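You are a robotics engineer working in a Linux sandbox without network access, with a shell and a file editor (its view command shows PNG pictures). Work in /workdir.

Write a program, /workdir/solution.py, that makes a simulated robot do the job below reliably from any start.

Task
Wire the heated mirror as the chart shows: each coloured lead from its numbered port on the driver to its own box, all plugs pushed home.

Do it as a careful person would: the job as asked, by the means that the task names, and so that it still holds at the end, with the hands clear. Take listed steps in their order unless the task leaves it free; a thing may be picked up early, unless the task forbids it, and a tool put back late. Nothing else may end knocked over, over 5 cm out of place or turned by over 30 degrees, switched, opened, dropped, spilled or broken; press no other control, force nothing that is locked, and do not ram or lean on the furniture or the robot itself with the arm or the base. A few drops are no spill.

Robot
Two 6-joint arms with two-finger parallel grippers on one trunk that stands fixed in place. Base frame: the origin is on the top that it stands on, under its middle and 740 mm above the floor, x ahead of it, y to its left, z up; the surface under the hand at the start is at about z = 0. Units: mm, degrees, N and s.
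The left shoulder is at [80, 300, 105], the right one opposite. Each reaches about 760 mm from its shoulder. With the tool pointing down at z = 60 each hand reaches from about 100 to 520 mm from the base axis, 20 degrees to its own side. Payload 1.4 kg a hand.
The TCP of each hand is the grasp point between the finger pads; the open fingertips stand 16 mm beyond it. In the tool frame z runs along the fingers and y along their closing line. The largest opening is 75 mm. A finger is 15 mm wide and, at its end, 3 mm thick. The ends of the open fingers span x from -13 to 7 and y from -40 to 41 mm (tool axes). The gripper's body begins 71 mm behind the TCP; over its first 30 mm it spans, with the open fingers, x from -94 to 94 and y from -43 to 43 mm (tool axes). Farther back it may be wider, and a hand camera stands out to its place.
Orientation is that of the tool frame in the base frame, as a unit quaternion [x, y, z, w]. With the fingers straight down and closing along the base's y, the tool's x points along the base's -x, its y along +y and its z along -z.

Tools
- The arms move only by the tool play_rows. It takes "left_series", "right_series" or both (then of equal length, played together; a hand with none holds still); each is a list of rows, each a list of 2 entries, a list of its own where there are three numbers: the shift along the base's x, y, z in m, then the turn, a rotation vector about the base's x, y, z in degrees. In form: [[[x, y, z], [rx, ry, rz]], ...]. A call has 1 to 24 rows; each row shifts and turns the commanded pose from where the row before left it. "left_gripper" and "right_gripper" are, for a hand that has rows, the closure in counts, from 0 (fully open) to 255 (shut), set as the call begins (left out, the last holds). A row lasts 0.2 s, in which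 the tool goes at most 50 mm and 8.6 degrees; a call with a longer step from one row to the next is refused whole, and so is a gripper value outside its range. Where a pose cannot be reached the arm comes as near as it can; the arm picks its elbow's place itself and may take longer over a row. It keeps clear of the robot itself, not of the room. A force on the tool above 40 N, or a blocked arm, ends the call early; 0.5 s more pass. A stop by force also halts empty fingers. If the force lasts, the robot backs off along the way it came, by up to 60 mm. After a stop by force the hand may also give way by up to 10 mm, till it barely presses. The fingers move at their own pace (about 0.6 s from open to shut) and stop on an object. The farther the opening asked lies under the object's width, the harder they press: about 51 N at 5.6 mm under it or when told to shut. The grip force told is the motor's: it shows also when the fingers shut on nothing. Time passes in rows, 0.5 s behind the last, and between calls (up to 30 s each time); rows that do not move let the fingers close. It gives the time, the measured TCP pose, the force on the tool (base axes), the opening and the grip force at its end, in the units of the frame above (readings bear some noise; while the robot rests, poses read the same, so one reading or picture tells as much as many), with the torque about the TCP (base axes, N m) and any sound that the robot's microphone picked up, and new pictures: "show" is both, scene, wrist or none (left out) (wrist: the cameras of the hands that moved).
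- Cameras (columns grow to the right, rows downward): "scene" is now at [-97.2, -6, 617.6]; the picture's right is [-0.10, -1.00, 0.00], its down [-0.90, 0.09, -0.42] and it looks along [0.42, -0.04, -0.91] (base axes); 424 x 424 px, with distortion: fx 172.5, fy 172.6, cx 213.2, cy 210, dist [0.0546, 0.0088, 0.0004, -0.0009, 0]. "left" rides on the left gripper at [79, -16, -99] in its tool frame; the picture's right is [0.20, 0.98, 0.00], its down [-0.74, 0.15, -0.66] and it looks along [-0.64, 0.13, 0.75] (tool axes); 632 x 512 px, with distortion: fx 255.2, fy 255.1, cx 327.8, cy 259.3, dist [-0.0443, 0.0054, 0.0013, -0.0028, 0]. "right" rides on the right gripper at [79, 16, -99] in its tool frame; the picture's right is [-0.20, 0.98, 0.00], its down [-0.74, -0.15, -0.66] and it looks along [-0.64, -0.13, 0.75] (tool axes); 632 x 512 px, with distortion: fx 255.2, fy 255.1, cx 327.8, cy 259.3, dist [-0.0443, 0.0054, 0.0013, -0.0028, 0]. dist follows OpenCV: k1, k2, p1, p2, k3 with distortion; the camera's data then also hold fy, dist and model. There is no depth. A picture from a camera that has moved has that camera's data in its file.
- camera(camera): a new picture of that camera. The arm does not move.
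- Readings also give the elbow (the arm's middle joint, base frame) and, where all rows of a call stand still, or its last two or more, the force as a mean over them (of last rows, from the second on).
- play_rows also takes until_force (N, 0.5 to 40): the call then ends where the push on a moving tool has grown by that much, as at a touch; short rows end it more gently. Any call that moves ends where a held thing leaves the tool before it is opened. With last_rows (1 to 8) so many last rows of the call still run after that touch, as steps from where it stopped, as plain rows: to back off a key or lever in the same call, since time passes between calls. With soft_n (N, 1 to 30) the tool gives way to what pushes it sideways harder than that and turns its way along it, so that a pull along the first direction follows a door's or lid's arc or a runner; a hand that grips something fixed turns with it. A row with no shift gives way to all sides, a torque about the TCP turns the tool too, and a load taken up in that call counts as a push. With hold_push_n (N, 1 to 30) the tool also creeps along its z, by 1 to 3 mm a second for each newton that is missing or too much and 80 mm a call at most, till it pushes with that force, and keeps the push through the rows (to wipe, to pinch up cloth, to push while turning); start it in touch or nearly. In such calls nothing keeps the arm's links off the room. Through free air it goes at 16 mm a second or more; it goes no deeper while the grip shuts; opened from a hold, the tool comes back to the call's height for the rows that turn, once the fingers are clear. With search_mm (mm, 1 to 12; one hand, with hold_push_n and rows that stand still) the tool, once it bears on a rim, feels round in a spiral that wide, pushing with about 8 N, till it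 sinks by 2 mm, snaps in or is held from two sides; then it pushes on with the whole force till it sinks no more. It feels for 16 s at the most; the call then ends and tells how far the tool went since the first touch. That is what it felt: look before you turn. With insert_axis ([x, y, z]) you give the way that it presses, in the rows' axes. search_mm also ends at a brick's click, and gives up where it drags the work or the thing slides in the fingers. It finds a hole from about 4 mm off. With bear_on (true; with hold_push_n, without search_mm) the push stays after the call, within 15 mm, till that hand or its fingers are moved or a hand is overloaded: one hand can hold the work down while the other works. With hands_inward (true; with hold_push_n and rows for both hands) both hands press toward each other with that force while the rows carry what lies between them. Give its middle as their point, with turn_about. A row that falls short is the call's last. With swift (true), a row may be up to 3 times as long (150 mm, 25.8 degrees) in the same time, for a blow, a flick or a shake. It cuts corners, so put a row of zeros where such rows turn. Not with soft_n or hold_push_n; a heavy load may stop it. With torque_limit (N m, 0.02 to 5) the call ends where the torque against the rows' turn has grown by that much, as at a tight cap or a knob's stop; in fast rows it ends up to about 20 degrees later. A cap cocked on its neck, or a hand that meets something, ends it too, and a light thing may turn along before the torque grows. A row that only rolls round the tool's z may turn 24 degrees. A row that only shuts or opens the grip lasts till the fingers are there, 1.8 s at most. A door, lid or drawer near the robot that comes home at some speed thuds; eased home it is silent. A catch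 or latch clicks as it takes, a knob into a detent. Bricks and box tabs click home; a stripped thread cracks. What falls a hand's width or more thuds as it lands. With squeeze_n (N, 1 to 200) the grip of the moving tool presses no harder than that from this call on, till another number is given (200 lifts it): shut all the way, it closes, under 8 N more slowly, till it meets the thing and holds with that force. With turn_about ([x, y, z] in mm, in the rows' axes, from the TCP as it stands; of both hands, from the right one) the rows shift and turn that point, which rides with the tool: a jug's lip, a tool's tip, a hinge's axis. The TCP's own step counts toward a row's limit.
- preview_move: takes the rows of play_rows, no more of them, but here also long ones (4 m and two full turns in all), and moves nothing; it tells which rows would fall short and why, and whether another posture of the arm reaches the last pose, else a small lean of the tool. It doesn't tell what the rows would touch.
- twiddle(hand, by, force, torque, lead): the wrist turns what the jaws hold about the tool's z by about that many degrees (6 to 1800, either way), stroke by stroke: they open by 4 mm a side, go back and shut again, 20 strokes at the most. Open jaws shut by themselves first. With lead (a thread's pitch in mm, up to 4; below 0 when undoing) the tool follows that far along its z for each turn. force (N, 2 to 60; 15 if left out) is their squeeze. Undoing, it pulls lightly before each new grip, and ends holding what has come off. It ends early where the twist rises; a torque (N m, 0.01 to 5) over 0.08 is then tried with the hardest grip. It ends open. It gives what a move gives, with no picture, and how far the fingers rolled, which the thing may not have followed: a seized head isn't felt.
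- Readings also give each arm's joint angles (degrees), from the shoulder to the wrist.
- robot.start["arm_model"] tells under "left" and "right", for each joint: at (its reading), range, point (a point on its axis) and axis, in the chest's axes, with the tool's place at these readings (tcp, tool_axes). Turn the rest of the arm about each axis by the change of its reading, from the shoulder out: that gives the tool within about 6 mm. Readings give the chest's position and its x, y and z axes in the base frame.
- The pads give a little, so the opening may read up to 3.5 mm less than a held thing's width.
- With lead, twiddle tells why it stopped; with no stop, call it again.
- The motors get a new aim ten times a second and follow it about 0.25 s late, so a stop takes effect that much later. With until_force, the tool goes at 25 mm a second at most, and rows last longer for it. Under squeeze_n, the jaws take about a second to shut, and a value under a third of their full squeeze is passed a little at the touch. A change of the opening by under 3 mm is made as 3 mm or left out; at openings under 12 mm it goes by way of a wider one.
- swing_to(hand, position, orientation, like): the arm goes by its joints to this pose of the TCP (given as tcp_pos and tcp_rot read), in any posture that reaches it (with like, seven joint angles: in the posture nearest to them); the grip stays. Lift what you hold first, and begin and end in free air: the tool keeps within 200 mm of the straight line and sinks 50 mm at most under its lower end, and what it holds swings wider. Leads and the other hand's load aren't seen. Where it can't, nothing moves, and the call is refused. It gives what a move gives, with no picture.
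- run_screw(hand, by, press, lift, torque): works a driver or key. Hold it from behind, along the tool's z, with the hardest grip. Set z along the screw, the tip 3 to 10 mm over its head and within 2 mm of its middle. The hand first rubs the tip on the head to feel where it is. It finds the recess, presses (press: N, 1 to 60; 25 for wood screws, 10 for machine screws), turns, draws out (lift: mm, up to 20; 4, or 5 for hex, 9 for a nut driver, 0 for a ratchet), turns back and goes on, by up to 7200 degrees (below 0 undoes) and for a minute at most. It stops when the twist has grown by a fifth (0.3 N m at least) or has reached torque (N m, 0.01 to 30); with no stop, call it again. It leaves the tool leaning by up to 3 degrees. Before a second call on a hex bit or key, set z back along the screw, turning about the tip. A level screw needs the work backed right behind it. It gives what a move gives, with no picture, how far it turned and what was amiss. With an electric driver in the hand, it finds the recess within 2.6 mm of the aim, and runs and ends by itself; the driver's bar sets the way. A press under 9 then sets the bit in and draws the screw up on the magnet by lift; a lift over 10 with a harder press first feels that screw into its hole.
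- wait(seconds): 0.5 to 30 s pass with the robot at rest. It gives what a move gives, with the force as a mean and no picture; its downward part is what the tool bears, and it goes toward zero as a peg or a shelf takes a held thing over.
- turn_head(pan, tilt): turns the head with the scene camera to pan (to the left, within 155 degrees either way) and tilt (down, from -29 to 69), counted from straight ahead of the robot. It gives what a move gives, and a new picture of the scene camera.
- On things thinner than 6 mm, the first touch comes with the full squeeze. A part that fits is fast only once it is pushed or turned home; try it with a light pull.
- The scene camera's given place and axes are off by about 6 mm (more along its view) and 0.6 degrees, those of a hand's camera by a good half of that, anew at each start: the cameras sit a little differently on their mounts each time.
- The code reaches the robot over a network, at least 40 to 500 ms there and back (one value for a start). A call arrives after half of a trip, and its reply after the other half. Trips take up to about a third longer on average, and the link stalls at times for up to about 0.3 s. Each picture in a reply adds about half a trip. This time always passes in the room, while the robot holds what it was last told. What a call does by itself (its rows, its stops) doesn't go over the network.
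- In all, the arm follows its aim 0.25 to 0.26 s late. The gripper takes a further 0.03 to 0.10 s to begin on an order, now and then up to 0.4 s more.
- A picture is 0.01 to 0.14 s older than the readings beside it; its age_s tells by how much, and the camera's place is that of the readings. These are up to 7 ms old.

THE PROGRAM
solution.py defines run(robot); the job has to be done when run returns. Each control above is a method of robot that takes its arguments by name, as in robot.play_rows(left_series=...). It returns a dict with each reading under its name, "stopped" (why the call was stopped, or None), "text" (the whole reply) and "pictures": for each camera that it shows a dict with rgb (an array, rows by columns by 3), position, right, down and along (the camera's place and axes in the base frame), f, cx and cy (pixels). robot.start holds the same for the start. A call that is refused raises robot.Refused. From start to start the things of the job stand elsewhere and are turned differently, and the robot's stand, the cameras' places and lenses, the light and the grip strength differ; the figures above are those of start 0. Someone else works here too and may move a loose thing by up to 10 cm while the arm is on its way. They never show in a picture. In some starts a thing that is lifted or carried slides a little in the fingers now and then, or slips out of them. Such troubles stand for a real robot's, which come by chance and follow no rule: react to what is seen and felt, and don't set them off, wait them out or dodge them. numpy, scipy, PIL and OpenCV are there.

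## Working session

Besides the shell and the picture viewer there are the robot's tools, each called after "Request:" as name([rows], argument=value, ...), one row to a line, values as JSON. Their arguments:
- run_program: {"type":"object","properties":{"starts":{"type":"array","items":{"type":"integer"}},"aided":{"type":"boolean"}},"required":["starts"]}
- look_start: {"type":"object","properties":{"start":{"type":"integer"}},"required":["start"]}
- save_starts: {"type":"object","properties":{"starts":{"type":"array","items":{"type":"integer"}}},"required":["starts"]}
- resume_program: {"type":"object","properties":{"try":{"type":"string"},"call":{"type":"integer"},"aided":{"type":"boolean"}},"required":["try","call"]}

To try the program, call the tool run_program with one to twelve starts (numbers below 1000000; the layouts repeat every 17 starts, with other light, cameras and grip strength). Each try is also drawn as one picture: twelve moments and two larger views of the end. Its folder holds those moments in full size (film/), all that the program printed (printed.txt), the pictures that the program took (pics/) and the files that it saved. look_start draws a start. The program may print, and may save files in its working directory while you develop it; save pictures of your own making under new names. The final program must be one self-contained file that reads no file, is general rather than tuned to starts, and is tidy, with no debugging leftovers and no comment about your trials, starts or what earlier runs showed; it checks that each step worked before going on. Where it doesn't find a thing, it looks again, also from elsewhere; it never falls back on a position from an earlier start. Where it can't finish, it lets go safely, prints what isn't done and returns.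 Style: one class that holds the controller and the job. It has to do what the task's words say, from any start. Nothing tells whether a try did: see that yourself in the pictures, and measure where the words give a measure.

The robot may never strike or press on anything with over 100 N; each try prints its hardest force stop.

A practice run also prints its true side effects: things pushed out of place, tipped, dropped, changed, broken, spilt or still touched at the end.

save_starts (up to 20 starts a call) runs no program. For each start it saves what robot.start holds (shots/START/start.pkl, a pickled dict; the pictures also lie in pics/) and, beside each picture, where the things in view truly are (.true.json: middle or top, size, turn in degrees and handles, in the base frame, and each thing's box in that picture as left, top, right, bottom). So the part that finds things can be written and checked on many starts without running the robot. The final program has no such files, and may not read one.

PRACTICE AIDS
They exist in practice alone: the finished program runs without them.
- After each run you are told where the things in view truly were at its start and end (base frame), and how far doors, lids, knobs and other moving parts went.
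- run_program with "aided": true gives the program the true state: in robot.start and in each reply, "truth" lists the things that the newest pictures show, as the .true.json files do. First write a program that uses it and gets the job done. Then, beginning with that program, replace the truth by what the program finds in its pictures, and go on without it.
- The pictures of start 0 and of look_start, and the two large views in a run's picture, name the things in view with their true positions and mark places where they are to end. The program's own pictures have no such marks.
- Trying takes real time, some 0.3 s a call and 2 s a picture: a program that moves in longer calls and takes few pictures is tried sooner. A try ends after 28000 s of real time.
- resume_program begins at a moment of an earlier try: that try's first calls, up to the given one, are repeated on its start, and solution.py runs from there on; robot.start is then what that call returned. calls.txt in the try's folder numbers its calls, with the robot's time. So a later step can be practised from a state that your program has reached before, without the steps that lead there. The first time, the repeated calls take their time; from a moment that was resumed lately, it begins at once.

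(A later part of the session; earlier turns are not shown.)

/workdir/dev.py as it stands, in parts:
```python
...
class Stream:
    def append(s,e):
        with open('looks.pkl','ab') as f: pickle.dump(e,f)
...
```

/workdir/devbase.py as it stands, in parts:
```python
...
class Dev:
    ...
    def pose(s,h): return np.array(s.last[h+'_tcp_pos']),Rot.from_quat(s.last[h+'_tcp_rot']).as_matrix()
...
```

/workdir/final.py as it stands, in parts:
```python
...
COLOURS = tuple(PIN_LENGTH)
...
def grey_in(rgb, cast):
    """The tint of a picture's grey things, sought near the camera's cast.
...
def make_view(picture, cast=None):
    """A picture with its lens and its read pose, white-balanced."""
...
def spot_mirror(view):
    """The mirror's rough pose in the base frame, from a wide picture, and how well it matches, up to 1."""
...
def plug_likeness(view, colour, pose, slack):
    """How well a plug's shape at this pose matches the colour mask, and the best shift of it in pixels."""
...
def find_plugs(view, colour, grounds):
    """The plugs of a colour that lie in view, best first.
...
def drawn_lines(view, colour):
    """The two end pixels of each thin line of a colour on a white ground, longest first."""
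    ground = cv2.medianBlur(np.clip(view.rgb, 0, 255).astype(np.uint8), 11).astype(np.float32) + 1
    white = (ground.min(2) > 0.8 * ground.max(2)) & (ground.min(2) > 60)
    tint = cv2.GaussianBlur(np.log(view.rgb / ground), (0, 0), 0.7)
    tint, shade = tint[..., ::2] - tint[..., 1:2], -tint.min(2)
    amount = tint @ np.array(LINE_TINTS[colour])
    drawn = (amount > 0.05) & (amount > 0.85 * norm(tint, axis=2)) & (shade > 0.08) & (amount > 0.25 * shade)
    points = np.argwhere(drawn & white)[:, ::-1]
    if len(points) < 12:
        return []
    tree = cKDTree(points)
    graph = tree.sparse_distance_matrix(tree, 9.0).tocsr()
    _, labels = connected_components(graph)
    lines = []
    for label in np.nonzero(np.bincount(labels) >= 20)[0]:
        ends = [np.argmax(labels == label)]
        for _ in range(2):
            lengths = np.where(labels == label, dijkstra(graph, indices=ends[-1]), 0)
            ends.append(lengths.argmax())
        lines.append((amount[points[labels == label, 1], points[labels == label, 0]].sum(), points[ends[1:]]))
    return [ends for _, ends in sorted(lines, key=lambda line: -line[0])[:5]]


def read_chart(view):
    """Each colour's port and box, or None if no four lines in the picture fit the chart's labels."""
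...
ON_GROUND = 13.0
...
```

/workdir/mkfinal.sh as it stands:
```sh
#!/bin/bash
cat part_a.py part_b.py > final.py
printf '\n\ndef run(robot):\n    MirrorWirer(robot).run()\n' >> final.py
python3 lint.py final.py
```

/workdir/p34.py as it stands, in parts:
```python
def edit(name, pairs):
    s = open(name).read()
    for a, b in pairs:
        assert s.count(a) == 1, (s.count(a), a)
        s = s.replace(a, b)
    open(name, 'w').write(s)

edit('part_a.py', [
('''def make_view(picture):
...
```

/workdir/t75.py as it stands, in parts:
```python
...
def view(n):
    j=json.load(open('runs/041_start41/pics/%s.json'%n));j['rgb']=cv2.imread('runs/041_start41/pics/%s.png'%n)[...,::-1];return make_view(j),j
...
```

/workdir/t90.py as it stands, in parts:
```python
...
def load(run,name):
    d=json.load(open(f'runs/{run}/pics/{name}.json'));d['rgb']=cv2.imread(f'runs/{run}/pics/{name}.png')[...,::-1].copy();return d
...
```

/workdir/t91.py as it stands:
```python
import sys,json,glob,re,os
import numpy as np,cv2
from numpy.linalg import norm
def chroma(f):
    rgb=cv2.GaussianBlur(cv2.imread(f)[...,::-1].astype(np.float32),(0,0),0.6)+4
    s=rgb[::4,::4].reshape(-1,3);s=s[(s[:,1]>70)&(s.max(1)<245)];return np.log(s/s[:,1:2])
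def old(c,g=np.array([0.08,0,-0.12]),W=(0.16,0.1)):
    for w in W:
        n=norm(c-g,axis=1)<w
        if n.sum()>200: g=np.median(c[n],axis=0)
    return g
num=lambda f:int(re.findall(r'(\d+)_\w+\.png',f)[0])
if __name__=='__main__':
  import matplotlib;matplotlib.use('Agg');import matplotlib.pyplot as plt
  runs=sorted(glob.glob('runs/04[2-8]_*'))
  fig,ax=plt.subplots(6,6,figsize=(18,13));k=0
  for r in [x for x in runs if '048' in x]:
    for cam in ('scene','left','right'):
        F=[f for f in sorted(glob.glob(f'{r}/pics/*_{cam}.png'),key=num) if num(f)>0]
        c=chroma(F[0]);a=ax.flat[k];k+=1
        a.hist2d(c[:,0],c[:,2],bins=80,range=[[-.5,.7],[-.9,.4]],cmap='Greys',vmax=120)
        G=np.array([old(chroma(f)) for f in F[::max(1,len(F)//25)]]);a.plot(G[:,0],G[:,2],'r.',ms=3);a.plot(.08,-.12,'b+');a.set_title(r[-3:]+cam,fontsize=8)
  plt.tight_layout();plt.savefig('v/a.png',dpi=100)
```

View /workdir/v/a.png

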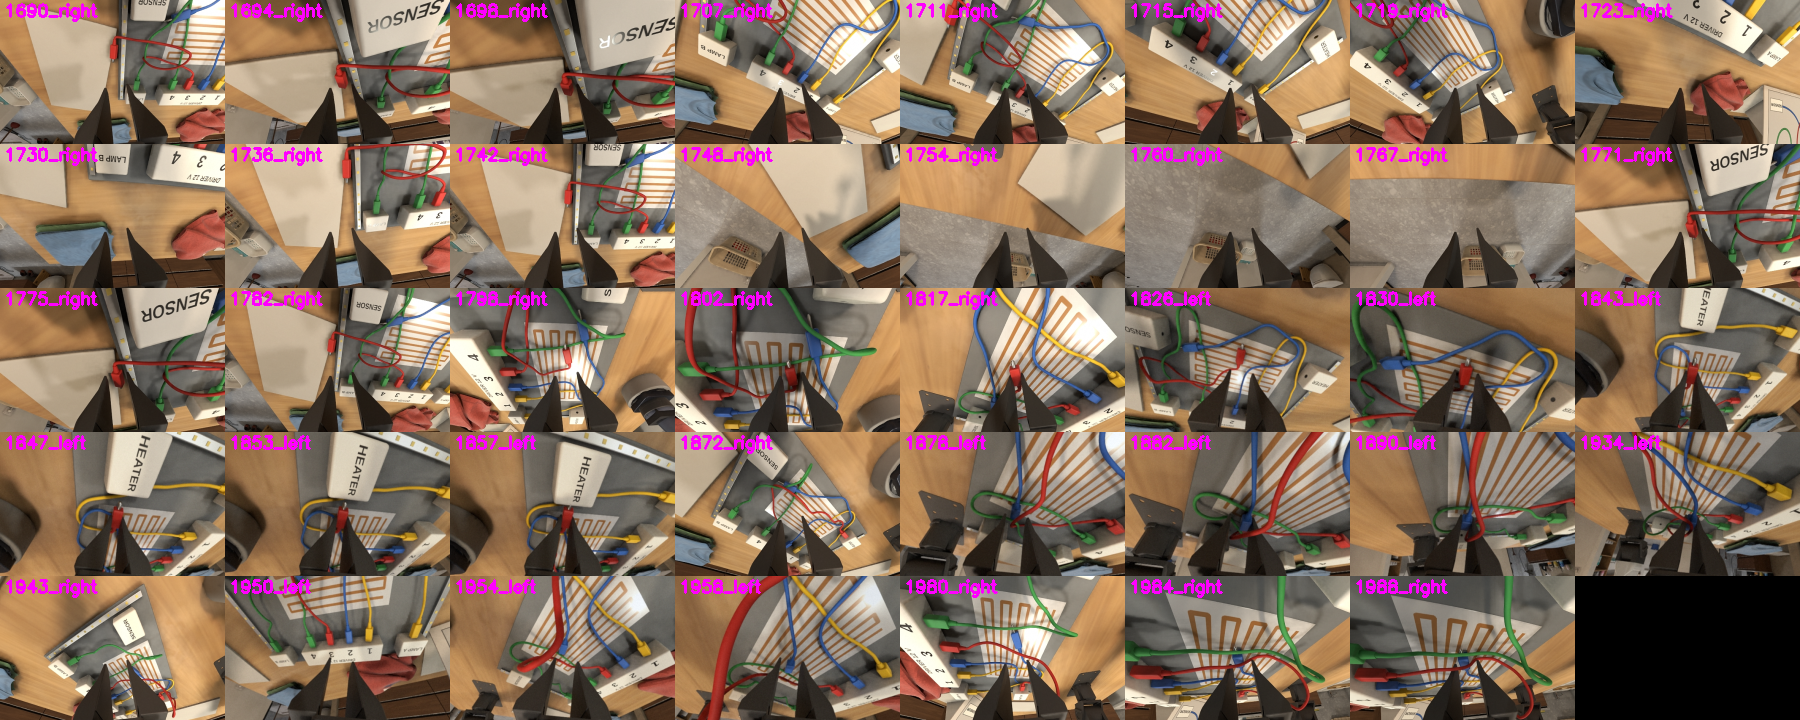

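```bash
cd /workdir && export OMP_NUM_THREADS=1 && cat > t93.py <<'E'
from t90 import *
import t91,glob,os
res=[]
for r in sorted(glob.glob('runs/0[34]*')):
    for cam in ('scene','left','right'):
        F=[f for f in sorted(glob.glob(f'{r}/pics/*_{cam}.png'),key=t91.num) if t91.num(f)>0]
        if not F or t91.num(F[0])>40: continue
        rd=lambda f:cv2.GaussianBlur(cv2.imread(f)[...,::-1].astype(np.float32),(0,0),0.6)+4
        g=grey_in(rd(F[0]),None);o=t91.old(t91.chroma(F[0]))
        later=[norm(grey_in(rd(f),None if cam=='scene' else g)-t91.old(t91.chroma(f))) for f in F[1::max(1,len(F)//6)]]
        res.append((norm(g-o),max(later,default=0),r[5:],cam,np.round(g,2)))
print(len(res),np.percentile([x[0] for x in res],[50,90,99]).round(3),np.percentile([x[1] for x in res],[50,90,99]).round(3))
for x in sorted(res,key=lambda x:-max(x[:2]))[:8]: print('%.3f %.3f'%x[:2],*x[2:])
G=np.array([x[4] for x in res]);print('a',np.percentile(G[:,0],[0,2,50,98,100]),'b',np.percentile(G[:,2],[0,2,50,98,100]))
cast=make_view(load('048_start252','012_left')).grey
for name in ('076_left','116_left','078_left'):
    v=make_view(load('048_start252',name),cast);v.camera=v.pose
    print(name,v.grey.round(2),[(c,np.round(q.pose[:3,3]).tolist(),round(float(q.share),2),round(float(q.likeness),2)) for c in COLOURS for q in find_plugs(v,c,lambda v,px:[(8.0,1.5)])])
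E
time python t93.py
cat > t94.py <<'E'
from t90 import *
import glob,t91
for r in ('048_start238','048_start252','048_start247','048_start253'):
    F=[os.path.basename(f)[:-4] for f in sorted(glob.glob(f'runs/{r}/pics/*_scene.png'),key=t91.num) if t91.num(f)>0][:2] if (os:=__import__('os')) else 0
    base=[read_chart(make_view(load(r,f))) for f in F];m0=spot_mirror(make_view(load(r,F[0])))[0];out=[]
    for a,b,gain in ((-.2,.18,1),(.2,-.2,1),(-.15,-.15,1),(.15,.15,1),(0,0,.6),(0,0,1.25)):
        V=[]
        for f in F:
            p=load(r,f);p['rgb']=np.clip(p['rgb']*np.exp([a,0,b])*gain,0,255).astype(np.uint8);V.append(make_view(p))
        m,s=spot_mirror(V[0]);out.append((sum(read_chart(v)==base[0] for v in V),int(norm(m-m0)),round(s,2)))
    print(r,base[0]==base[1] and base[0] is not None,out)
E
time python t94.py
```

```text
258 [0.    0.001 0.005] [0.    0.003 0.031]
0.226 0.337 048_start252 left [-0.09  0.    0.03]
0.000 0.051 040_start51 left [ 0.13  0.   -0.19]
0.000 0.045 044_start204 right [ 0.17  0.   -0.16]
0.009 0.020 044_start211 left [ 0.04  0.   -0.03]
0.003 0.013 040_start39 left [ 0.04  0.   -0.  ]
0.002 0.012 043_start76 left [ 0.09  0.   -0.06]
0.000 0.011 043_start78 right [ 0.1   0.   -0.15]
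0.001 0.009 048_start254 right [ 0.05  0.   -0.06]
a [-0.09        0.02        0.09        0.15000001  0.23      ] b [-0.19 -0.17 -0.1  -0.03  0.03]
076_left [-0.09  0.    0.  ] [('green', [284.0, 175.0, 14.0], 0.98, 0.89), ('green', [286.0, 133.0, 14.0], 0.88, 0.83), ('blue', [282.0, 217.0, 16.0], 0.96, 0.97), ('blue', [280.0, 259.0, 15.0], 0.94, 0.91)]
116_left [-0.08  0.    0.  ] []
078_left [-0.09  0.    0.  ] [('green', [281.0, 173.0, 18.0], 0.96, 0.98), ('green', [284.0, 131.0, 15.0], 0.98, 0.93), ('blue', [280.0, 215.0, 14.0], 0.95, 0.96), ('blue', [277.0, 255.0, 16.0], 0.9, 0.9)]
048_start238 True [(2, 0, 0.62), (1, 0, 0.62), (2, 0, 0.62), (2, 0, 0.62), (2, 0, 0.61), (2, 0, 0.62)]
048_start252 True [(2, 0, 0.49), (0, 5, 0.44), (2, 0, 0.48), (1, 0, 0.47), (2, 0, 0.48), (2, 5, 0.42)]
048_start247 True [(2, 0, 0.58), (2, 0, 0.58), (2, 0, 0.57), (2, 0, 0.58), (2, 0, 0.57), (2, 0, 0.58)]
048_start253 True [(2, 0, 0.68), (2, 0, 0.68), (2, 0, 0.68), (2, 0, 0.68), (2, 0, 0.67), (2, 0, 0.68)]
real	1m10.888s
user	1m1.205s
sys	0m7.767s

real	0m30.364s
user	0m29.529s
sys	0m0.533s
```

```bash
cd /workdir && export OMP_NUM_THREADS=1 && cat > t95.py <<'E'
from t90 import *
import glob,t91,os,copy
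W={'yellow':['1','LAMP A'],'blue':['2','SENSOR'],'red':['3','HEATER'],'green':['4','LAMP B']}
casts=((0,0,1),(-.2,.18,1),(.14,-.14,1),(.2,-.2,1),(.15,.15,1),(0,0,1.25))
tot=np.zeros((2,len(casts),2),int);n=0
for r in sorted(glob.glob('runs/04[458]*')):
    r=r[5:];F=[os.path.basename(f)[:-4] for f in sorted(glob.glob(f'runs/{r}/pics/*_scene.png'),key=t91.num) if t91.num(f)>0][:2]
    for f in F:
        n+=1
        for k,(a,b,gain) in enumerate(casts):
            p=load(r,f);p['rgb']=np.clip(p['rgb']*np.exp([a,0,b])*gain,0,255).astype(np.uint8);v=make_view(p)
            w=copy.copy(v);w.rgb=np.minimum(v.rgb,np.float32(259/np.exp(v.grey).max()))
            for j,x in enumerate((v,w)):
                got=read_chart(x);tot[j,k,0]+=got==W;tot[j,k,1]+=got is not None and got!=W
print(n,'plain',tot[0].tolist(),'clipped',tot[1].tolist())
E
time python t95.py
```

```text
72 plain [[69, 0], [65, 0], [56, 0], [33, 0], [52, 0], [47, 0]] clipped [[69, 0], [65, 0], [68, 0], [63, 0], [66, 0], [68, 0]]
real	5m0.293s
user	4m56.265s
sys	0m2.525s
```

```bash
cd /workdir && export OMP_NUM_THREADS=1 && cat > p36.py <<'E'
exec(open('p34.py').read().split("edit('part_a.py'")[0])
edit('part_a.py', [
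('''    """The two end pixels of each thin line of a colour on a white ground, longest first."""
    ground = cv2.medianBlur(np.clip(view.rgb, 0, 255).astype(np.uint8), 11).astype(np.float32) + 1
''', '''    """The two end pixels of each thin line of a colour on a white ground, longest first.

    The channels are clipped alike, so that an overexposed ground stays white.
    """
    rgb = np.minimum(view.rgb, np.float32(259 / np.exp(view.grey).max()))
    ground = cv2.medianBlur(np.clip(rgb, 0, 255).astype(np.uint8), 11).astype(np.float32) + 1
'''),
("np.log(view.rgb / ground)", "np.log(rgb / ground)"),
])
E
python p36.py && ./mkfinal.sh && cp final_v2.py final_v2_old.py; cp runs/048_start238/solution.py final_v2_run048.py; cp final.py solution.py && cp final.py final_v3.py && diff final_v2_run048.py final_v3.py; python - <<'E'
from t90 import *
for r in ('048_start238','048_start252'): print(read_chart(make_view(load(r,'004_scene'))))
v=make_view(load('048_start252','068_right'));print(plug_likeness(v,'red',np.full((4,4),np.nan),1))
E
```

```text
unused top ['run']
unused methods ['__init__']
unused attrs set()
unused fields []
unknown self. set()
221,223c221,225
< def make_view(picture):
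<     """A picture with its lens and its read pose, white-balanced."""
<     rgb = cv2.GaussianBlur(picture['rgb'].astype(np.float32), (0, 0), 0.6) + 4
---
> def grey_in(rgb, cast):
>     """The tint of a picture's grey things, sought near the camera's cast.
> 
>     While that is not known, the grey things are taken to be the coolest large part of the picture.
>     """
225c227,228
<     some = some[(some[:, 1] > 70) & (some.max(1) < 245)]
---
>     some = some[some.max(1) < max(245, np.median(some.max(1)) + 1)]
>     some = some[some[:, 1] >= min(70, np.percentile(some[:, 1], 60))]
227c230,231
<     grey = np.array([0.08, 0, -0.12])
---
>     by_warmth = chroma[np.argsort(chroma[:, 0] - 1.5 * chroma[:, 2])]
>     grey = np.median(by_warmth[:len(chroma) // 3 + 1], axis=0) if cast is None else cast
231a236,242
>     return grey
> 
> 
> def make_view(picture, cast=None):
>     """A picture with its lens and its read pose, white-balanced."""
>     rgb = cv2.GaussianBlur(picture['rgb'].astype(np.float32), (0, 0), 0.6) + 4
>     grey = grey_in(rgb, cast)
233c244
<     return SimpleNamespace(rgb=rgb / np.exp(grey).astype(np.float32), pose=frame(axes, picture['position']),
---
>     return SimpleNamespace(rgb=rgb / np.exp(grey).astype(np.float32), grey=grey, pose=frame(axes, picture['position']),
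545,546c556,557
<     size = (np.ceil(np.concatenate(solids + [pin]).max(0)) + 4 - low).astype(int)
<     if size.max() > 260:
---
>     size = np.ceil(np.concatenate(solids + [pin]).max(0)) + 4 - low
>     if not size.max() < 260:
551c562
<         return cv2.fillConvexPoly(np.zeros(size[::-1], np.uint8), corners, 255, cv2.LINE_8, 3) > 0
---
>         return cv2.fillConvexPoly(np.zeros(size[::-1].astype(int), np.uint8), corners, 255, cv2.LINE_8, 3) > 0
625,626c636,637
<             if likeness > 0.05:
<                 place = on_plane(view, camera, peaks[index] + offset, ground + BODY[2])[0]
---
>             place = on_plane(view, camera, peaks[index] + offset, ground + BODY[2])[0]
>             if likeness > 0.05 and np.isfinite(place).all():
692,693c703,708
<     """The two end pixels of each thin line of a colour on a white ground, longest first."""
<     ground = cv2.medianBlur(np.clip(view.rgb, 0, 255).astype(np.uint8), 11).astype(np.float32) + 1
---
>     """The two end pixels of each thin line of a colour on a white ground, longest first.
> 
>     The channels are clipped alike, so that an overexposed ground stays white.
>     """
>     rgb = np.minimum(view.rgb, np.float32(259 / np.exp(view.grey).max()))
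>     ground = cv2.medianBlur(np.clip(rgb, 0, 255).astype(np.uint8), 11).astype(np.float32) + 1
695c710
<     tint = cv2.GaussianBlur(np.log(view.rgb / ground), (0, 0), 0.7)
---
>     tint = cv2.GaussianBlur(np.log(rgb / ground), (0, 0), 0.7)
851a867,868
> # Fingers that bear more force than this stand on the ground, and are eased off it before they shut.
> ON_GROUND = 13.0
879a897
>         self.casts = {}
1021c1039
<         return make_view(self.call('camera', camera=camera)['pictures'][camera])
---
>         return make_view(self.call('camera', camera=camera)['pictures'][camera], self.casts.get(camera))
1119c1137
<         """Spots the mirror from the head, then measures it, and where each camera sits, from the hands."""
---
>         """Spots the mirror from the head, then measures it from the hands, with their cameras' places and casts."""
1135c1153,1155
<             if self.look(hand, (39,)).registered:
---
>             view = self.look(hand, (39,))
>             if view.registered:
>                 self.casts[hand] = view.grey
1161c1181
<         return boxes + [(BOARD_Z * np.mean(ring[:, 0] < 1.3 * ring[:, 2]), 1.5)]
---
>         return boxes + [(np.interp(np.mean(ring[:, 0] < 1.3 * ring[:, 2]), (0.2, 0.5), (0, BOARD_Z)), 1.5)]
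1467,1469c1487,1488
<             if (np.abs(miss) < (1.8, 3.0, 1.8)).all():
<                 break
<             if miss[2] > BLOCKED_BEYOND[min(step, 1)]:
---
>             bearing = self.state[hand + '_force'][2]
>             if miss[2] > BLOCKED_BEYOND[int(step > 0 or bearing > ON_GROUND)]:
1471a1491,1494
>             if bearing > ON_GROUND:
>                 self.go(hand, shifted(z=(bearing - ON_GROUND / 2) / 3) @ self.tool(hand), pace=4.0)
>             if bearing > ON_GROUND or (np.abs(miss) < (1.8, 3.0, 1.8)).all():
>                 break
1882a1906,1910
>     def empty_hands(self):
>         """Lets go of whatever is between the fingers, also if a stop has cut the taking of it short."""
>         for hand in [self.held.hand] if self.held else [hand for hand in SIDES if 0.7 < self.gap(hand) < 26]:
>             self.release(hand)
> 
1885c1913
<         for step in (lambda: self.held and self.put_down(), lambda: self.held and self.release(self.held.hand),
---
>         for step in (lambda: self.held and self.put_down(), self.empty_hands,
{'yellow': ['1', 'LAMP A'], 'red': ['3', 'HEATER'], 'green': ['4', 'LAMP B'], 'blue': ['2', 'SENSOR']}
{'yellow': ['1', 'LAMP A'], 'red': ['3', 'HEATER'], 'green': ['4', 'LAMP B'], 'blue': ['2', 'SENSOR']}
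(-1.0, array([0., 0.]))
```

Request:
run_program(starts=[252,253,239,241,242,245,249,255,261,265,269,270])

```text
start 252: the program ran to its end; ended at 1699 s after 811 calls; force stops 0; side effects: none; picture: runs/049_start252/film.png
truly, at the start (base frame, mm): yellow lead middle [355.0, -545.0, 11.0]; yellow plug middle [235.0, -571.0, 15.0], turned -68.0 degrees; yellow plug middle [251.0, -609.0, 15.0], turned -68.0 degrees; blue lead middle [399.0, 247.0, 11.0]; blue plug middle [276.0, 266.0, 15.0], turned -89.0 degrees; blue plug middle [277.0, 224.0, 15.0], turned -89.0 degrees; red lead middle [386.0, -623.0, 11.0]; red plug middle [266.0, -648.0, 15.0], turned -68.0 degrees; red plug middle [282.0, -687.0, 15.0], turned -68.0 degrees; green lead middle [401.0, 163.0, 11.0]; green plug middle [280.0, 182.0, 15.0], turned -89.0 degrees; green plug middle [281.0, 140.0, 15.0], turned -89.0 degrees; lead board middle [370.0, 205.0, 4.0], turned -89.0 degrees; heated mirror middle [317.0, -199.0, 27.0], turned -87.0 degrees; small red t-shirt middle [612.0, -190.0, 22.0], its own corners (two of the hem, then the upper outer ends) [[561.0, -213.0, 3.0], [616.0, -184.0, 2.0], [644.0, -252.0, 1.0], [568.0, -75.0, 2.0]], the middle of its top edge [657.0, -155.0, 2.0], 22% lying open; wiring chart middle [631.0, 155.0, 133.0], turned -89.0 degrees
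truly, at the end (base frame, mm): yellow lead middle [275.0, -112.0, 23.0]; yellow plug middle [377.0, -133.0, 34.0], turned 93.0 degrees; yellow plug middle [373.0, -41.0, 34.0], turned 92.0 degrees; blue lead middle [257.0, -181.0, 26.0]; blue plug middle [239.0, -322.0, 34.0], turned 4.0 degrees; blue plug middle [382.0, -175.0, 34.0], turned 94.0 degrees; red lead middle [243.0, -238.0, 35.0]; red plug middle [382.0, -217.0, 34.0], turned 57.0 degrees; red plug middle [225.0, -90.0, 34.0], turned -177.0 degrees; green lead middle [269.0, -306.0, 35.0]; green plug middle [392.0, -350.0, 34.0], turned 93.0 degrees; green plug middle [384.0, -259.0, 34.0], turned 94.0 degrees; cable board middle [343.0, -595.0, 4.0], turned -68.0 degrees; lead board middle [370.0, 205.0, 4.0], turned -89.0 degrees; heated mirror middle [317.0, -199.0, 27.0], turned -87.0 degrees
Setback: the right hand was held back, as by a cord
All plugs are home.

start 253: the program ran to its end; ended at 1100 s after 729 calls; force stops 0; side effects: none; picture: runs/049_start253/film.png
truly, at the start (base frame, mm): yellow lead middle [325.0, -349.0, 11.0]; yellow plug middle [221.0, -285.0, 15.0], turned -112.0 degrees; yellow plug middle [205.0, -324.0, 15.0], turned -112.0 degrees; blue lead middle [326.0, 508.0, 11.0]; blue plug middle [218.0, 570.0, 15.0], turned -110.0 degrees; blue plug middle [204.0, 531.0, 15.0], turned -110.0 degrees; red lead middle [294.0, -427.0, 11.0]; green lead middle [298.0, 429.0, 11.0]; green plug middle [191.0, 490.0, 15.0], turned -110.0 degrees; green plug middle [177.0, 451.0, 15.0], turned -110.0 degrees; cable board middle [282.0, -377.0, 4.0], turned -112.0 degrees; wiring chart middle [561.0, 408.0, 133.0], turned -90.0 degrees;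 folded blue t-shirt middle [568.0, -347.0, 31.0], turned 1.0 degrees; folded green t-shirt middle [565.0, -349.0, 10.0], turned -1.0 degrees; lead board middle [284.0, 479.0, 4.0], turned -110.0 degrees; heated mirror middle [281.0, 29.0, 27.0], turned -89.0 degrees
truly, at the end (base frame, mm): yellow lead middle [227.0, 129.0, 34.0]; yellow plug middle [344.0, 93.0, 34.0], turned 91.0 degrees; yellow plug middle [345.0, 184.0, 34.0], turned 91.0 degrees; blue lead middle [202.0, 57.0, 31.0]; blue plug middle [198.0, -90.0, 34.0], turned 1.0 degrees; blue plug middle [347.0, 51.0, 34.0], turned 91.0 degrees; red lead middle [201.0, 0.0, 20.0]; red plug middle [345.0, 9.0, 34.0], turned 91.0 degrees; red plug middle [195.0, 143.0, 34.0], turned 179.0 degrees; green lead middle [229.0, -83.0, 36.0]; green plug middle [348.0, -125.0, 34.0], turned 91.0 degrees; green plug middle [345.0, -33.0, 34.0], turned 90.0 degrees; lead board middle [285.0, 480.0, 4.0], turned -110.0 degrees; cable board middle [282.0, -377.0, 4.0], turned -112.0 degrees
All plugs are home.

start 239: the program ran to its end; ended at 1265 s after 767 calls; force stops 0; side effects: none; picture: runs/049_start239/film.png
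truly, at the start (base frame, mm): yellow lead middle [365.0, -542.0, 11.0]; yellow plug middle [247.0, -509.0, 15.0], turned -96.0 degrees; yellow plug middle [243.0, -551.0, 15.0], turned -96.0 degrees; blue lead middle [392.0, 275.0, 11.0]; blue plug middle [278.0, 326.0, 15.0], turned -104.0 degrees; blue plug middle [268.0, 286.0, 15.0], turned -104.0 degrees; red lead middle [357.0, -625.0, 11.0]; red plug middle [238.0, -593.0, 15.0], turned -96.0 degrees; red plug middle [234.0, -634.0, 15.0], turned -96.0 degrees; green lead middle [371.0, 194.0, 11.0]; green plug middle [260.0, 244.0, 15.0], turned -104.0 degrees; green plug middle [249.0, 204.0, 15.0], turned -104.0 degrees; lead board middle [353.0, 242.0, 4.0], turned -104.0 degrees; heated mirror middle [294.0, -132.0, 27.0], turned -89.0 degrees; wiring chart middle [634.0, 183.0, 133.0], turned -90.0 degrees; small red t-shirt middle [612.0, -190.0, 22.0], its own corners (two of the hem, then the upper outer ends) [[561.0, -213.0, 3.0], [616.0, -184.0, 2.0], [644.0, -252.0, 1.0], [568.0, -75.0, 2.0]], the middle of its top edge [657.0, -155.0, 2.0], 22% lying open
truly, at the end (base frame, mm): yellow lead middle [239.0, -27.0, 34.0]; yellow plug middle [357.0, -68.0, 34.0], turned 90.0 degrees; yellow plug middle [357.0, 23.0, 34.0], turned 91.0 degrees; blue lead middle [218.0, -113.0, 21.0]; blue plug middle [211.0, -251.0, 34.0], turned 1.0 degrees; blue plug middle [360.0, -111.0, 34.0], turned 91.0 degrees; red lead middle [239.0, -163.0, 31.0]; red plug middle [358.0, -152.0, 34.0], turned 91.0 degrees; red plug middle [208.0, -19.0, 34.0], turned -180.0 degrees; green lead middle [242.0, -228.0, 30.0]; green plug middle [362.0, -286.0, 34.0], turned 90.0 degrees; green plug middle [358.0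, -195.0, 34.0], turned 91.0 degrees; cable board middle [331.0, -581.0, 4.0], turned -96.0 degrees; lead board middle [353.0, 242.0, 4.0], turned -104.0 degrees
All plugs are home.

start 241: the program ran to its end; ended at 1114 s after 695 calls; force stops 0; side effects: none; picture: runs/049_start241/film.png
truly, at the start (base frame, mm): yellow lead middle [370.0, -549.0, 11.0]; yellow plug middle [252.0, -515.0, 15.0], turned -96.0 degrees; yellow plug middle [247.0, -557.0, 15.0], turned -96.0 degrees; blue lead middle [380.0, 230.0, 11.0]; blue plug middle [262.0, 268.0, 15.0], turned -98.0 degrees; blue plug middle [256.0, 227.0, 15.0], turned -98.0 degrees; red lead middle [360.0, -633.0, 11.0]; red plug middle [242.0, -599.0, 15.0], turned -96.0 degrees; red plug middle [238.0, -640.0, 15.0], turned -96.0 degrees; green lead middle [368.0, 147.0, 11.0]; green plug middle [252.0, 185.0, 15.0], turned -98.0 degrees; green plug middle [246.0, 143.0, 15.0], turned -98.0 degrees; lead board middle [345.0, 193.0, 4.0], turned -98.0 degrees; heated mirror middle [305.0, -188.0, 27.0], turned -79.0 degrees; wiring chart middle [614.0, 146.0, 133.0], turned -87.0 degrees; small red t-shirt middle [612.0, -190.0, 22.0], its own corners (two of the hem, then the upper outer ends) [[561.0, -213.0, 3.0], [616.0, -184.0, 2.0], [644.0, -252.0, 1.0], [568.0, -75.0, 2.0]], the middle of its top edge [657.0, -155.0, 2.0], 22% lying open
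truly, at the end (base frame, mm): yellow lead middle [232.0, -96.0, 36.0]; yellow plug middle [355.0, -114.0, 34.0], turned 100.0 degrees; yellow plug middle [340.0, -24.0, 34.0], turned 101.0 degrees; blue lead middle [224.0, -174.0, 34.0]; blue plug middle [243.0, -319.0, 34.0], turned 10.0 degrees; blue plug middle [366.0, -156.0, 34.0], turned 101.0 degrees; red lead middle [233.0, -231.0, 25.0]; red plug middle [371.0, -197.0, 34.0], turned 100.0 degrees; red plug middle [200.0, -91.0, 34.0], turned -170.0 degrees; green lead middle [272.0, -307.0, 34.0]; green plug middle [397.0, -328.0, 34.0], turned 100.0 degrees; green plug middle [379.0, -239.0, 34.0], turned 101.0 degrees; cable board middle [335.0, -588.0, 4.0], turned -96.0 degrees; lead board middle [345.0, 193.0, 4.0], turned -98.0 degrees; heated mirror middle [305.0, -188.0, 27.0], turned -79.0 degrees
Setback: something keeps the fingers from the yellow plug
All plugs are home.

start 242: the program ran to its end; ended at 1402 s after 737 calls; force stops 0; side effects: none; picture: runs/049_start242/film.png
truly, at the start (base frame, mm): yellow lead middle [378.0, -224.0, 11.0]; yellow plug middle [259.0, -196.0, 15.0], turned -93.0 degrees; yellow plug middle [256.0, -238.0, 15.0], turned -93.0 degrees; blue lead middle [391.0, 544.0, 11.0]; blue plug middle [267.0, 548.0, 15.0], turned -82.0 degrees; blue plug middle [273.0, 506.0, 15.0], turned -82.0 degrees; red lead middle [374.0, -307.0, 11.0]; red plug middle [254.0, -280.0, 15.0], turned -93.0 degrees; red plug middle [252.0, -322.0, 15.0], turned -93.0 degrees; green lead middle [403.0, 461.0, 11.0]; green plug middle [281.0, 465.0, 15.0], turned -82.0 degrees; green plug middle [287.0, 423.0, 15.0], turned -82.0 degrees; cable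 board middle [346.0, -264.0, 4.0], turned -93.0 degrees; lead board middle [368.0, 498.0, 4.0], turned -82.0 degrees; folded blue t-shirt middle [618.0, -297.0, 31.0], turned 1.0 degrees; folded green t-shirt middle [615.0, -299.0, 10.0], turned -1.0 degrees
truly, at the end (base frame, mm): yellow lead middle [268.0, 263.0, 23.0]; yellow plug middle [383.0, 241.0, 34.0], turned 92.0 degrees; yellow plug middle [383.0, 333.0, 34.0], turned 93.0 degrees; blue lead middle [245.0, 206.0, 22.0]; blue plug middle [239.0, 58.0, 34.0], turned 2.0 degrees; blue plug middle [386.0, 200.0, 34.0], turned 91.0 degrees; red lead middle [233.0, 153.0, 32.0]; red plug middle [385.0, 157.0, 34.0], turned 92.0 degrees; red plug middle [233.0, 290.0, 34.0], turned -179.0 degrees; green lead middle [269.0, 78.0, 22.0]; green plug middle [390.0, 24.0, 33.0], turned 91.0 degrees; green plug middle [386.0, 116.0, 34.0], turned 91.0 degrees; lead board middle [368.0, 499.0, 4.0], turned -82.0 degrees; cable board middle [346.0, -264.0, 4.0], turned -93.0 degrees
All plugs are home.

start 245: the program ran to its end; ended at 1192 s after 809 calls; force stops 0; side effects: none; picture: runs/049_start245/film.png
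truly, at the start (base frame, mm): yellow lead middle [371.0, -537.0, 11.0]; yellow plug middle [248.0, -532.0, 15.0], turned -102.0 degrees; blue lead middle [383.0, 280.0, 11.0]; blue plug middle [260.0, 304.0, 15.0], turned -91.0 degrees; blue plug middle [259.0, 262.0, 15.0], turned -91.0 degrees; red lead middle [353.0, -619.0, 11.0]; red plug middle [239.0, -573.0, 15.0], turned -102.0 degrees; red plug middle [230.0, -614.0, 15.0], turned -102.0 degrees; green lead middle [381.0, 196.0, 11.0]; green plug middle [261.0, 219.0, 15.0], turned -91.0 degrees; green plug middle [260.0, 178.0, 15.0], turned -91.0 degrees; lead board middle [352.0, 239.0, 4.0], turned -91.0 degrees; heated mirror middle [318.0, -148.0, 27.0], turned -102.0 degrees; wiring chart middle [627.0, 197.0, 133.0], turned -87.0 degrees; small red t-shirt middle [612.0, -190.0, 22.0], its own corners (two of the hem, then the upper outer ends) [[561.0, -213.0, 3.0], [616.0, -184.0, 2.0], [644.0, -252.0, 1.0], [568.0, -75.0, 2.0]], the middle of its top edge [657.0, -155.0, 2.0], 22% lying open; cable board middle [332.0, -572.0, 4.0], turned -102.0 degrees
truly, at the end (base frame, mm): yellow lead middle [286.0, -34.0, 32.0]; yellow plug middle [392.0, -98.0, 34.0], turned 78.0 degrees; yellow plug middle [413.0, -9.0, 34.0], turned 79.0 degrees; blue lead middle [241.0, -106.0, 27.0]; blue plug middle [211.0, -246.0, 34.0], turned -11.0 degrees; blue plug middle [386.0, -140.0, 34.0], turned 78.0 degrees; red lead middle [239.0, -162.0, 25.0]; red plug middle [376.0, -180.0, 34.0], turned 77.0 degrees; red plug middle [258.0, -18.0, 34.0], turned 168.0 degrees; green lead middle [246.0, -233.0, 32.0]; green plug middle [350.0, -312.0, 34.0], turned 78.0 degrees; green plug middle [367.0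, -222.0, 33.0], turned 78.0 degrees; cable board middle [333.0, -572.0, 4.0], turned -102.0 degrees; lead board middle [352.0, 239.0, 4.0], turned -91.0 degrees
All plugs are home.

start 249: the program ran to its end; ended at 1419 s after 871 calls; force stops 0; side effects: none; picture: runs/049_start249/film.png
truly, at the start (base frame, mm): yellow lead middle [357.0, -476.0, 11.0]; yellow plug middle [235.0, -461.0, 15.0], turned -87.0 degrees; yellow plug middle [238.0, -503.0, 15.0], turned -87.0 degrees; blue lead middle [404.0, 265.0, 11.0]; blue plug middle [281.0, 288.0, 15.0], turned -91.0 degrees; blue plug middle [281.0, 246.0, 15.0], turned -91.0 degrees; red lead middle [361.0, -560.0, 11.0]; red plug middle [240.0, -545.0, 15.0], turned -87.0 degrees; red plug middle [242.0, -587.0, 15.0], turned -87.0 degrees; green lead middle [403.0, 181.0, 11.0]; green plug middle [283.0, 204.0, 15.0], turned -91.0 degrees; green plug middle [282.0, 162.0, 15.0], turned -91.0 degrees; lead board middle [374.0, 224.0, 4.0], turned -91.0 degrees; heated mirror middle [319.0, -152.0, 27.0], turned -86.0 degrees; wiring chart middle [630.0, 195.0, 133.0], turned -90.0 degrees; small red t-shirt middle [612.0, -190.0, 22.0], its own corners (two of the hem, then the upper outer ends) [[561.0, -213.0, 3.0], [616.0, -184.0, 2.0], [644.0, -252.0, 1.0], [568.0, -75.0, 2.0]], the middle of its top edge [657.0, -155.0, 2.0], 22% lying open
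truly, at the end (base frame, mm): yellow lead middle [260.0, -47.0, 32.0]; yellow plug middle [378.0, -84.0, 34.0], turned 94.0 degrees; yellow plug middle [373.0, 7.0, 34.0], turned 93.0 degrees; blue lead middle [238.0, -131.0, 24.0]; blue plug middle [242.0, -274.0, 34.0], turned 4.0 degrees; blue plug middle [383.0, -126.0, 34.0], turned 94.0 degrees; red lead middle [247.0, -165.0, 30.0]; red plug middle [384.0, -168.0, 34.0], turned 94.0 degrees; red plug middle [226.0, -42.0, 34.0], turned -173.0 degrees; green lead middle [272.0, -251.0, 31.0]; green plug middle [394.0, -302.0, 33.0], turned 93.0 degrees; green plug middle [386.0, -210.0, 34.0], turned 94.0 degrees; cable board middle [330.0, -520.0, 4.0], turned -87.0 degrees; lead board middle [374.0, 224.0, 4.0], turned -91.0 degrees
All plugs are home.

start 255: the program ran to its end; ended at 1200 s after 715 calls; force stops 0; side effects: none; picture: runs/049_start255/film.png
truly, at the start (base frame, mm): yellow lead middle [384.0, -384.0, 11.0]; yellow plug middle [262.0, -372.0, 15.0], turned -86.0 degrees; yellow plug middle [265.0, -414.0, 15.0], turned -86.0 degrees; blue lead middle [352.0, 390.0, 11.0]; blue plug middle [230.0, 365.0, 15.0], turned -88.0 degrees; red lead middle [390.0, -468.0, 11.0]; red plug middle [268.0, -456.0, 15.0], turned -86.0 degrees; red plug middle [271.0, -498.0, 15.0], turned -86.0 degrees; green lead middle [355.0, 306.0, 11.0]; green plug middle [234.0, 323.0, 15.0], turned -88.0 degrees; green plug middle [235.0, 281.0, 15.0], turned -88.0 degrees; lead board middle [324.0, 347.0, 4.0], turned -88.0 degrees; cable board middle [357.0, -429.0, 4.0], turned -86.0 degrees; wiring chart middle [612.0, 290.0, 133.0], turned -92.0 degrees; heated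 mirror middle [288.0, -26.0, 27.0], turned -101.0 degrees; folded green t-shirt middle [615.0, -499.0, 10.0], turned -1.0 degrees
truly, at the end (base frame, mm): yellow lead middle [263.0, 105.0, 33.0]; yellow plug middle [362.0, 23.0, 34.0], turned 79.0 degrees; yellow plug middle [382.0, 113.0, 34.0], turned 79.0 degrees; blue lead middle [211.0, 16.0, 23.0]; blue plug middle [182.0, -126.0, 34.0], turned -11.0 degrees; blue plug middle [356.0, -18.0, 34.0], turned 79.0 degrees; red lead middle [208.0, -39.0, 25.0]; red plug middle [346.0, -59.0, 34.0], turned 78.0 degrees; red plug middle [227.0, 103.0, 34.0], turned 169.0 degrees; green lead middle [216.0, -115.0, 32.0]; green plug middle [322.0, -191.0, 34.0], turned 79.0 degrees; green plug middle [338.0, -101.0, 34.0], turned 79.0 degrees; cable board middle [357.0, -429.0, 4.0], turned -86.0 degrees; lead board middle [324.0, 347.0, 4.0], turned -88.0 degrees
All plugs are home.

start 261: the program ran to its end; ended at 1494 s after 874 calls; force stops 1, the hardest at 40 N; side effects: none; picture: runs/049_start261/film.png
truly, at the start (base frame, mm): yellow lead middle [338.0, -362.0, 11.0]; yellow plug middle [220.0, -329.0, 15.0], turned -96.0 degrees; yellow plug middle [216.0, -371.0, 15.0], turned -96.0 degrees; blue lead middle [324.0, 448.0, 11.0]; blue plug middle [201.0, 464.0, 15.0], turned -88.0 degrees; blue plug middle [202.0, 422.0, 15.0], turned -88.0 degrees; red lead middle [330.0, -445.0, 11.0]; red plug middle [211.0, -413.0, 15.0], turned -96.0 degrees; red plug middle [207.0, -454.0, 15.0], turned -96.0 degrees; green lead middle [328.0, 364.0, 11.0]; green plug middle [206.0, 380.0, 15.0], turned -88.0 degrees; green plug middle [208.0, 338.0, 15.0], turned -88.0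 degrees; cable board middle [304.0, -401.0, 4.0], turned -96.0 degrees; lead board middle [296.0, 405.0, 4.0], turned -88.0 degrees; wiring chart middle [561.0, 399.0, 133.0], turned -88.0 degrees; folded blue t-shirt middle [568.0, -397.0, 31.0], turned 1.0 degrees
truly, at the end (base frame, mm): yellow lead middle [225.0, 118.0, 35.0]; yellow plug middle [329.0, 46.0, 34.0], turned 77.0 degrees; yellow plug middle [350.0, 135.0, 34.0], turned 78.0 degrees; blue lead middle [180.0, 42.0, 29.0]; blue plug middle [144.0, -98.0, 34.0], turned -12.0 degrees; blue plug middle [322.0, 4.0, 34.0], turned 78.0 degrees; red lead middle [169.0, -12.0, 23.0]; red plug middle [310.0, -36.0, 34.0], turned 76.0 degrees; red plug middle [195.0, 129.0, 33.0], turned 167.0 degrees; green lead middle [178.0, -97.0, 31.0]; green plug middle [282.0, -167.0, 33.0], turned 77.0 degrees; green plug middle [301.0, -77.0, 34.0], turned 78.0 degrees; cable board middle [304.0, -401.0, 4.0], turned -96.0 degrees; lead board middle [296.0, 405.0, 4.0], turned -88.0 degrees
All plugs are home.

start 265: the program ran to its end; ended at 1401 s after 855 calls; force stops 1, the hardest at 40 N; side effects: none; picture: runs/049_start265/film.png
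truly, at the start (base frame, mm): yellow lead middle [315.0, -308.0, 11.0]; yellow plug middle [192.0, -306.0, 15.0], turned -81.0 degrees; yellow plug middle [198.0, -347.0, 15.0], turned -81.0 degrees; blue lead middle [318.0, 442.0, 11.0]; blue plug middle [194.0, 447.0, 15.0], turned -83.0 degrees; blue plug middle [199.0, 405.0, 15.0], turned -83.0 degrees; red lead middle [328.0, -391.0, 11.0]; green lead middle [329.0, 359.0, 11.0]; green plug middle [207.0, 364.0, 15.0], turned -83.0 degrees; green plug middle [212.0, 322.0, 15.0], turned -83.0 degrees; lead board middle [294.0, 396.0, 4.0], turned -83.0 degrees; cable board middle [291.0, -354.0, 4.0], turned -81.0 degrees; folded blue t-shirt middle [568.0, -397.0, 31.0], turned 1.0 degrees; folded green t-shirt middle [565.0, -399.0, 10.0], turned -1.0 degrees; wiring chart middle [575.0, 400.0, 133.0], turned -91.0 degrees; heated mirror middle [233.0, -2.0, 27.0], turned -85.0 degrees
truly, at the end (base frame, mm): yellow lead middle [172.0, 95.0, 35.0]; yellow plug middle [291.0, 67.0, 34.0], turned 95.0 degrees; yellow plug middle [284.0, 158.0, 33.0], turned 96.0 degrees; blue lead middle [154.0, 19.0, 33.0]; blue plug middle [159.0, -126.0, 34.0], turned 5.0 degrees; blue plug middle [297.0, 25.0, 34.0], turned 95.0 degrees; red lead middle [155.0, -34.0, 22.0]; red plug middle [298.0, -17.0, 34.0], turned 95.0 degrees; red plug middle [138.0, 105.0, 34.0], turned -177.0 degrees; green lead middle [190.0, -119.0, 32.0]; green plug middle [312.0, -150.0, 34.0], turned 95.0 degrees; green plug middle [302.0, -59.0, 34.0], turned 95.0 degrees; lead board middle [294.0, 396.0, 4.0], turned -83.0 degrees; cable board middle [291.0, -354.0, 4.0], turned -81.0 degrees
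Setback: the right hand was stopped: stopped in row 8 (right hand): the force on the tool passed its limit at 40 N (the readings are from after the stop); the commanded pose is now the measured one
All plugs are home.

start 269: the program ran to its end; ended at 1381 s after 814 calls; force stops 1, the hardest at 40 N; side effects: none; picture: runs/049_start269/film.png
truly, at the start (base frame, mm): yellow lead middle [355.0, -545.0, 11.0]; yellow plug middle [235.0, -571.0, 15.0], turned -68.0 degrees; yellow plug middle [251.0, -609.0, 15.0], turned -68.0 degrees; blue lead middle [399.0, 247.0, 11.0]; blue plug middle [276.0, 266.0, 15.0], turned -89.0 degrees; blue plug middle [277.0, 224.0, 15.0], turned -89.0 degrees; red lead middle [386.0, -623.0, 11.0]; red plug middle [266.0, -648.0, 15.0], turned -68.0 degrees; red plug middle [282.0, -687.0, 15.0], turned -68.0 degrees; green lead middle [401.0, 163.0, 11.0]; green plug middle [280.0, 182.0, 15.0], turned -89.0 degrees; green plug middle [281.0, 140.0, 15.0], turned -89.0 degrees; lead board middle [370.0, 205.0, 4.0], turned -89.0 degrees; heated mirror middle [317.0, -199.0, 27.0], turned -87.0 degrees; small red t-shirt middle [612.0, -190.0, 22.0], its own corners (two of the hem, then the upper outer ends) [[561.0, -213.0, 3.0], [616.0, -184.0, 2.0], [644.0, -252.0, 1.0], [568.0, -75.0, 2.0]], the middle of its top edge [657.0, -155.0, 2.0], 22% lying open; wiring chart middle [631.0, 155.0, 133.0], turned -89.0 degrees
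truly, at the end (base frame, mm): yellow lead middle [263.0, -83.0, 30.0]; yellow plug middle [355.0, -135.0, 34.0], turned 93.0 degrees; yellow plug middle [351.0, -44.0, 33.0], turned 124.0 degrees; blue lead middle [215.0, -180.0, 22.0]; blue plug middle [218.0, -325.0, 34.0], turned 4.0 degrees; blue plug middle [360.0, -177.0, 34.0], turned 94.0 degrees; red lead middle [242.0, -237.0, 32.0]; red plug middle [360.0, -219.0, 34.0], turned 93.0 degrees; red plug middle [203.0, -94.0, 35.0], turned -175.0 degrees; green lead middle [248.0, -300.0, 29.0]; green plug middle [370.0, -352.0, 34.0], turned 92.0 degrees; green plug middle [362.0, -261.0, 34.0], turned 94.0 degrees; cable board middle [343.0, -595.0, 4.0], turned -68.0 degrees; heated mirror middle [296.0, -202.0, 27.0], turned -86.0 degrees; lead board middle [370.0, 205.0, 4.0], turned -89.0 degrees
All plugs are home.

start 270: the program ran to its end; ended at 1173 s after 775 calls; force stops 0; side effects: none; picture: runs/049_start270/film.png
truly, at the start (base frame, mm): yellow lead middle [325.0, -349.0, 11.0]; yellow plug middle [221.0, -285.0, 15.0], turned -112.0 degrees; yellow plug middle [205.0, -324.0, 15.0], turned -112.0 degrees; blue lead middle [326.0, 508.0, 11.0]; blue plug middle [218.0, 570.0, 15.0], turned -110.0 degrees; blue plug middle [204.0, 531.0, 15.0], turned -110.0 degrees; red lead middle [294.0, -427.0, 11.0]; green lead middle [298.0, 429.0, 11.0]; green plug middle [191.0, 490.0, 15.0], turned -110.0 degrees; cable board middle [282.0, -377.0, 4.0], turned -112.0 degrees; wiring chart middle [561.0, 408.0, 133.0], turned -90.0 degrees; folded blue t-shirt middle [568.0, -347.0, 31.0], turned 1.0 degrees; folded green t-shirt middle [565.0, -349.0, 10.0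], turned -1.0 degrees; lead board middle [284.0, 479.0, 4.0], turned -110.0 degrees; heated mirror middle [281.0, 29.0, 27.0], turned -89.0 degrees; small red t-shirt middle [562.0, 60.0, 22.0], its own corners (two of the hem, then the upper outer ends) [[511.0, 37.0, 3.0], [566.0, 66.0, 2.0], [594.0, -2.0, 1.0], [518.0, 175.0, 2.0]], the middle of its top edge [607.0, 95.0, 2.0], 22% lying open
truly, at the end (base frame, mm): yellow lead middle [226.0, 125.0, 30.0]; yellow plug middle [344.0, 93.0, 34.0], turned 91.0 degrees; yellow plug middle [345.0, 184.0, 34.0], turned 92.0 degrees; blue lead middle [205.0, 55.0, 30.0]; blue plug middle [197.0, -90.0, 34.0], turned 1.0 degrees; blue plug middle [347.0, 50.0, 34.0], turned 91.0 degrees; red lead middle [200.0, 0.0, 20.0]; red plug middle [345.0, 9.0, 34.0], turned 91.0 degrees; red plug middle [194.0, 143.0, 34.0], turned 179.0 degrees; green lead middle [229.0, -88.0, 35.0]; green plug middle [348.0, -125.0, 34.0], turned 91.0 degrees; green plug middle [345.0, -33.0, 34.0], turned 90.0 degrees; lead board middle [285.0, 479.0, 4.0], turned -110.0 degrees; cable board middle [282.0, -377.0, 4.0], turned -112.0 degrees
All plugs are home.
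```

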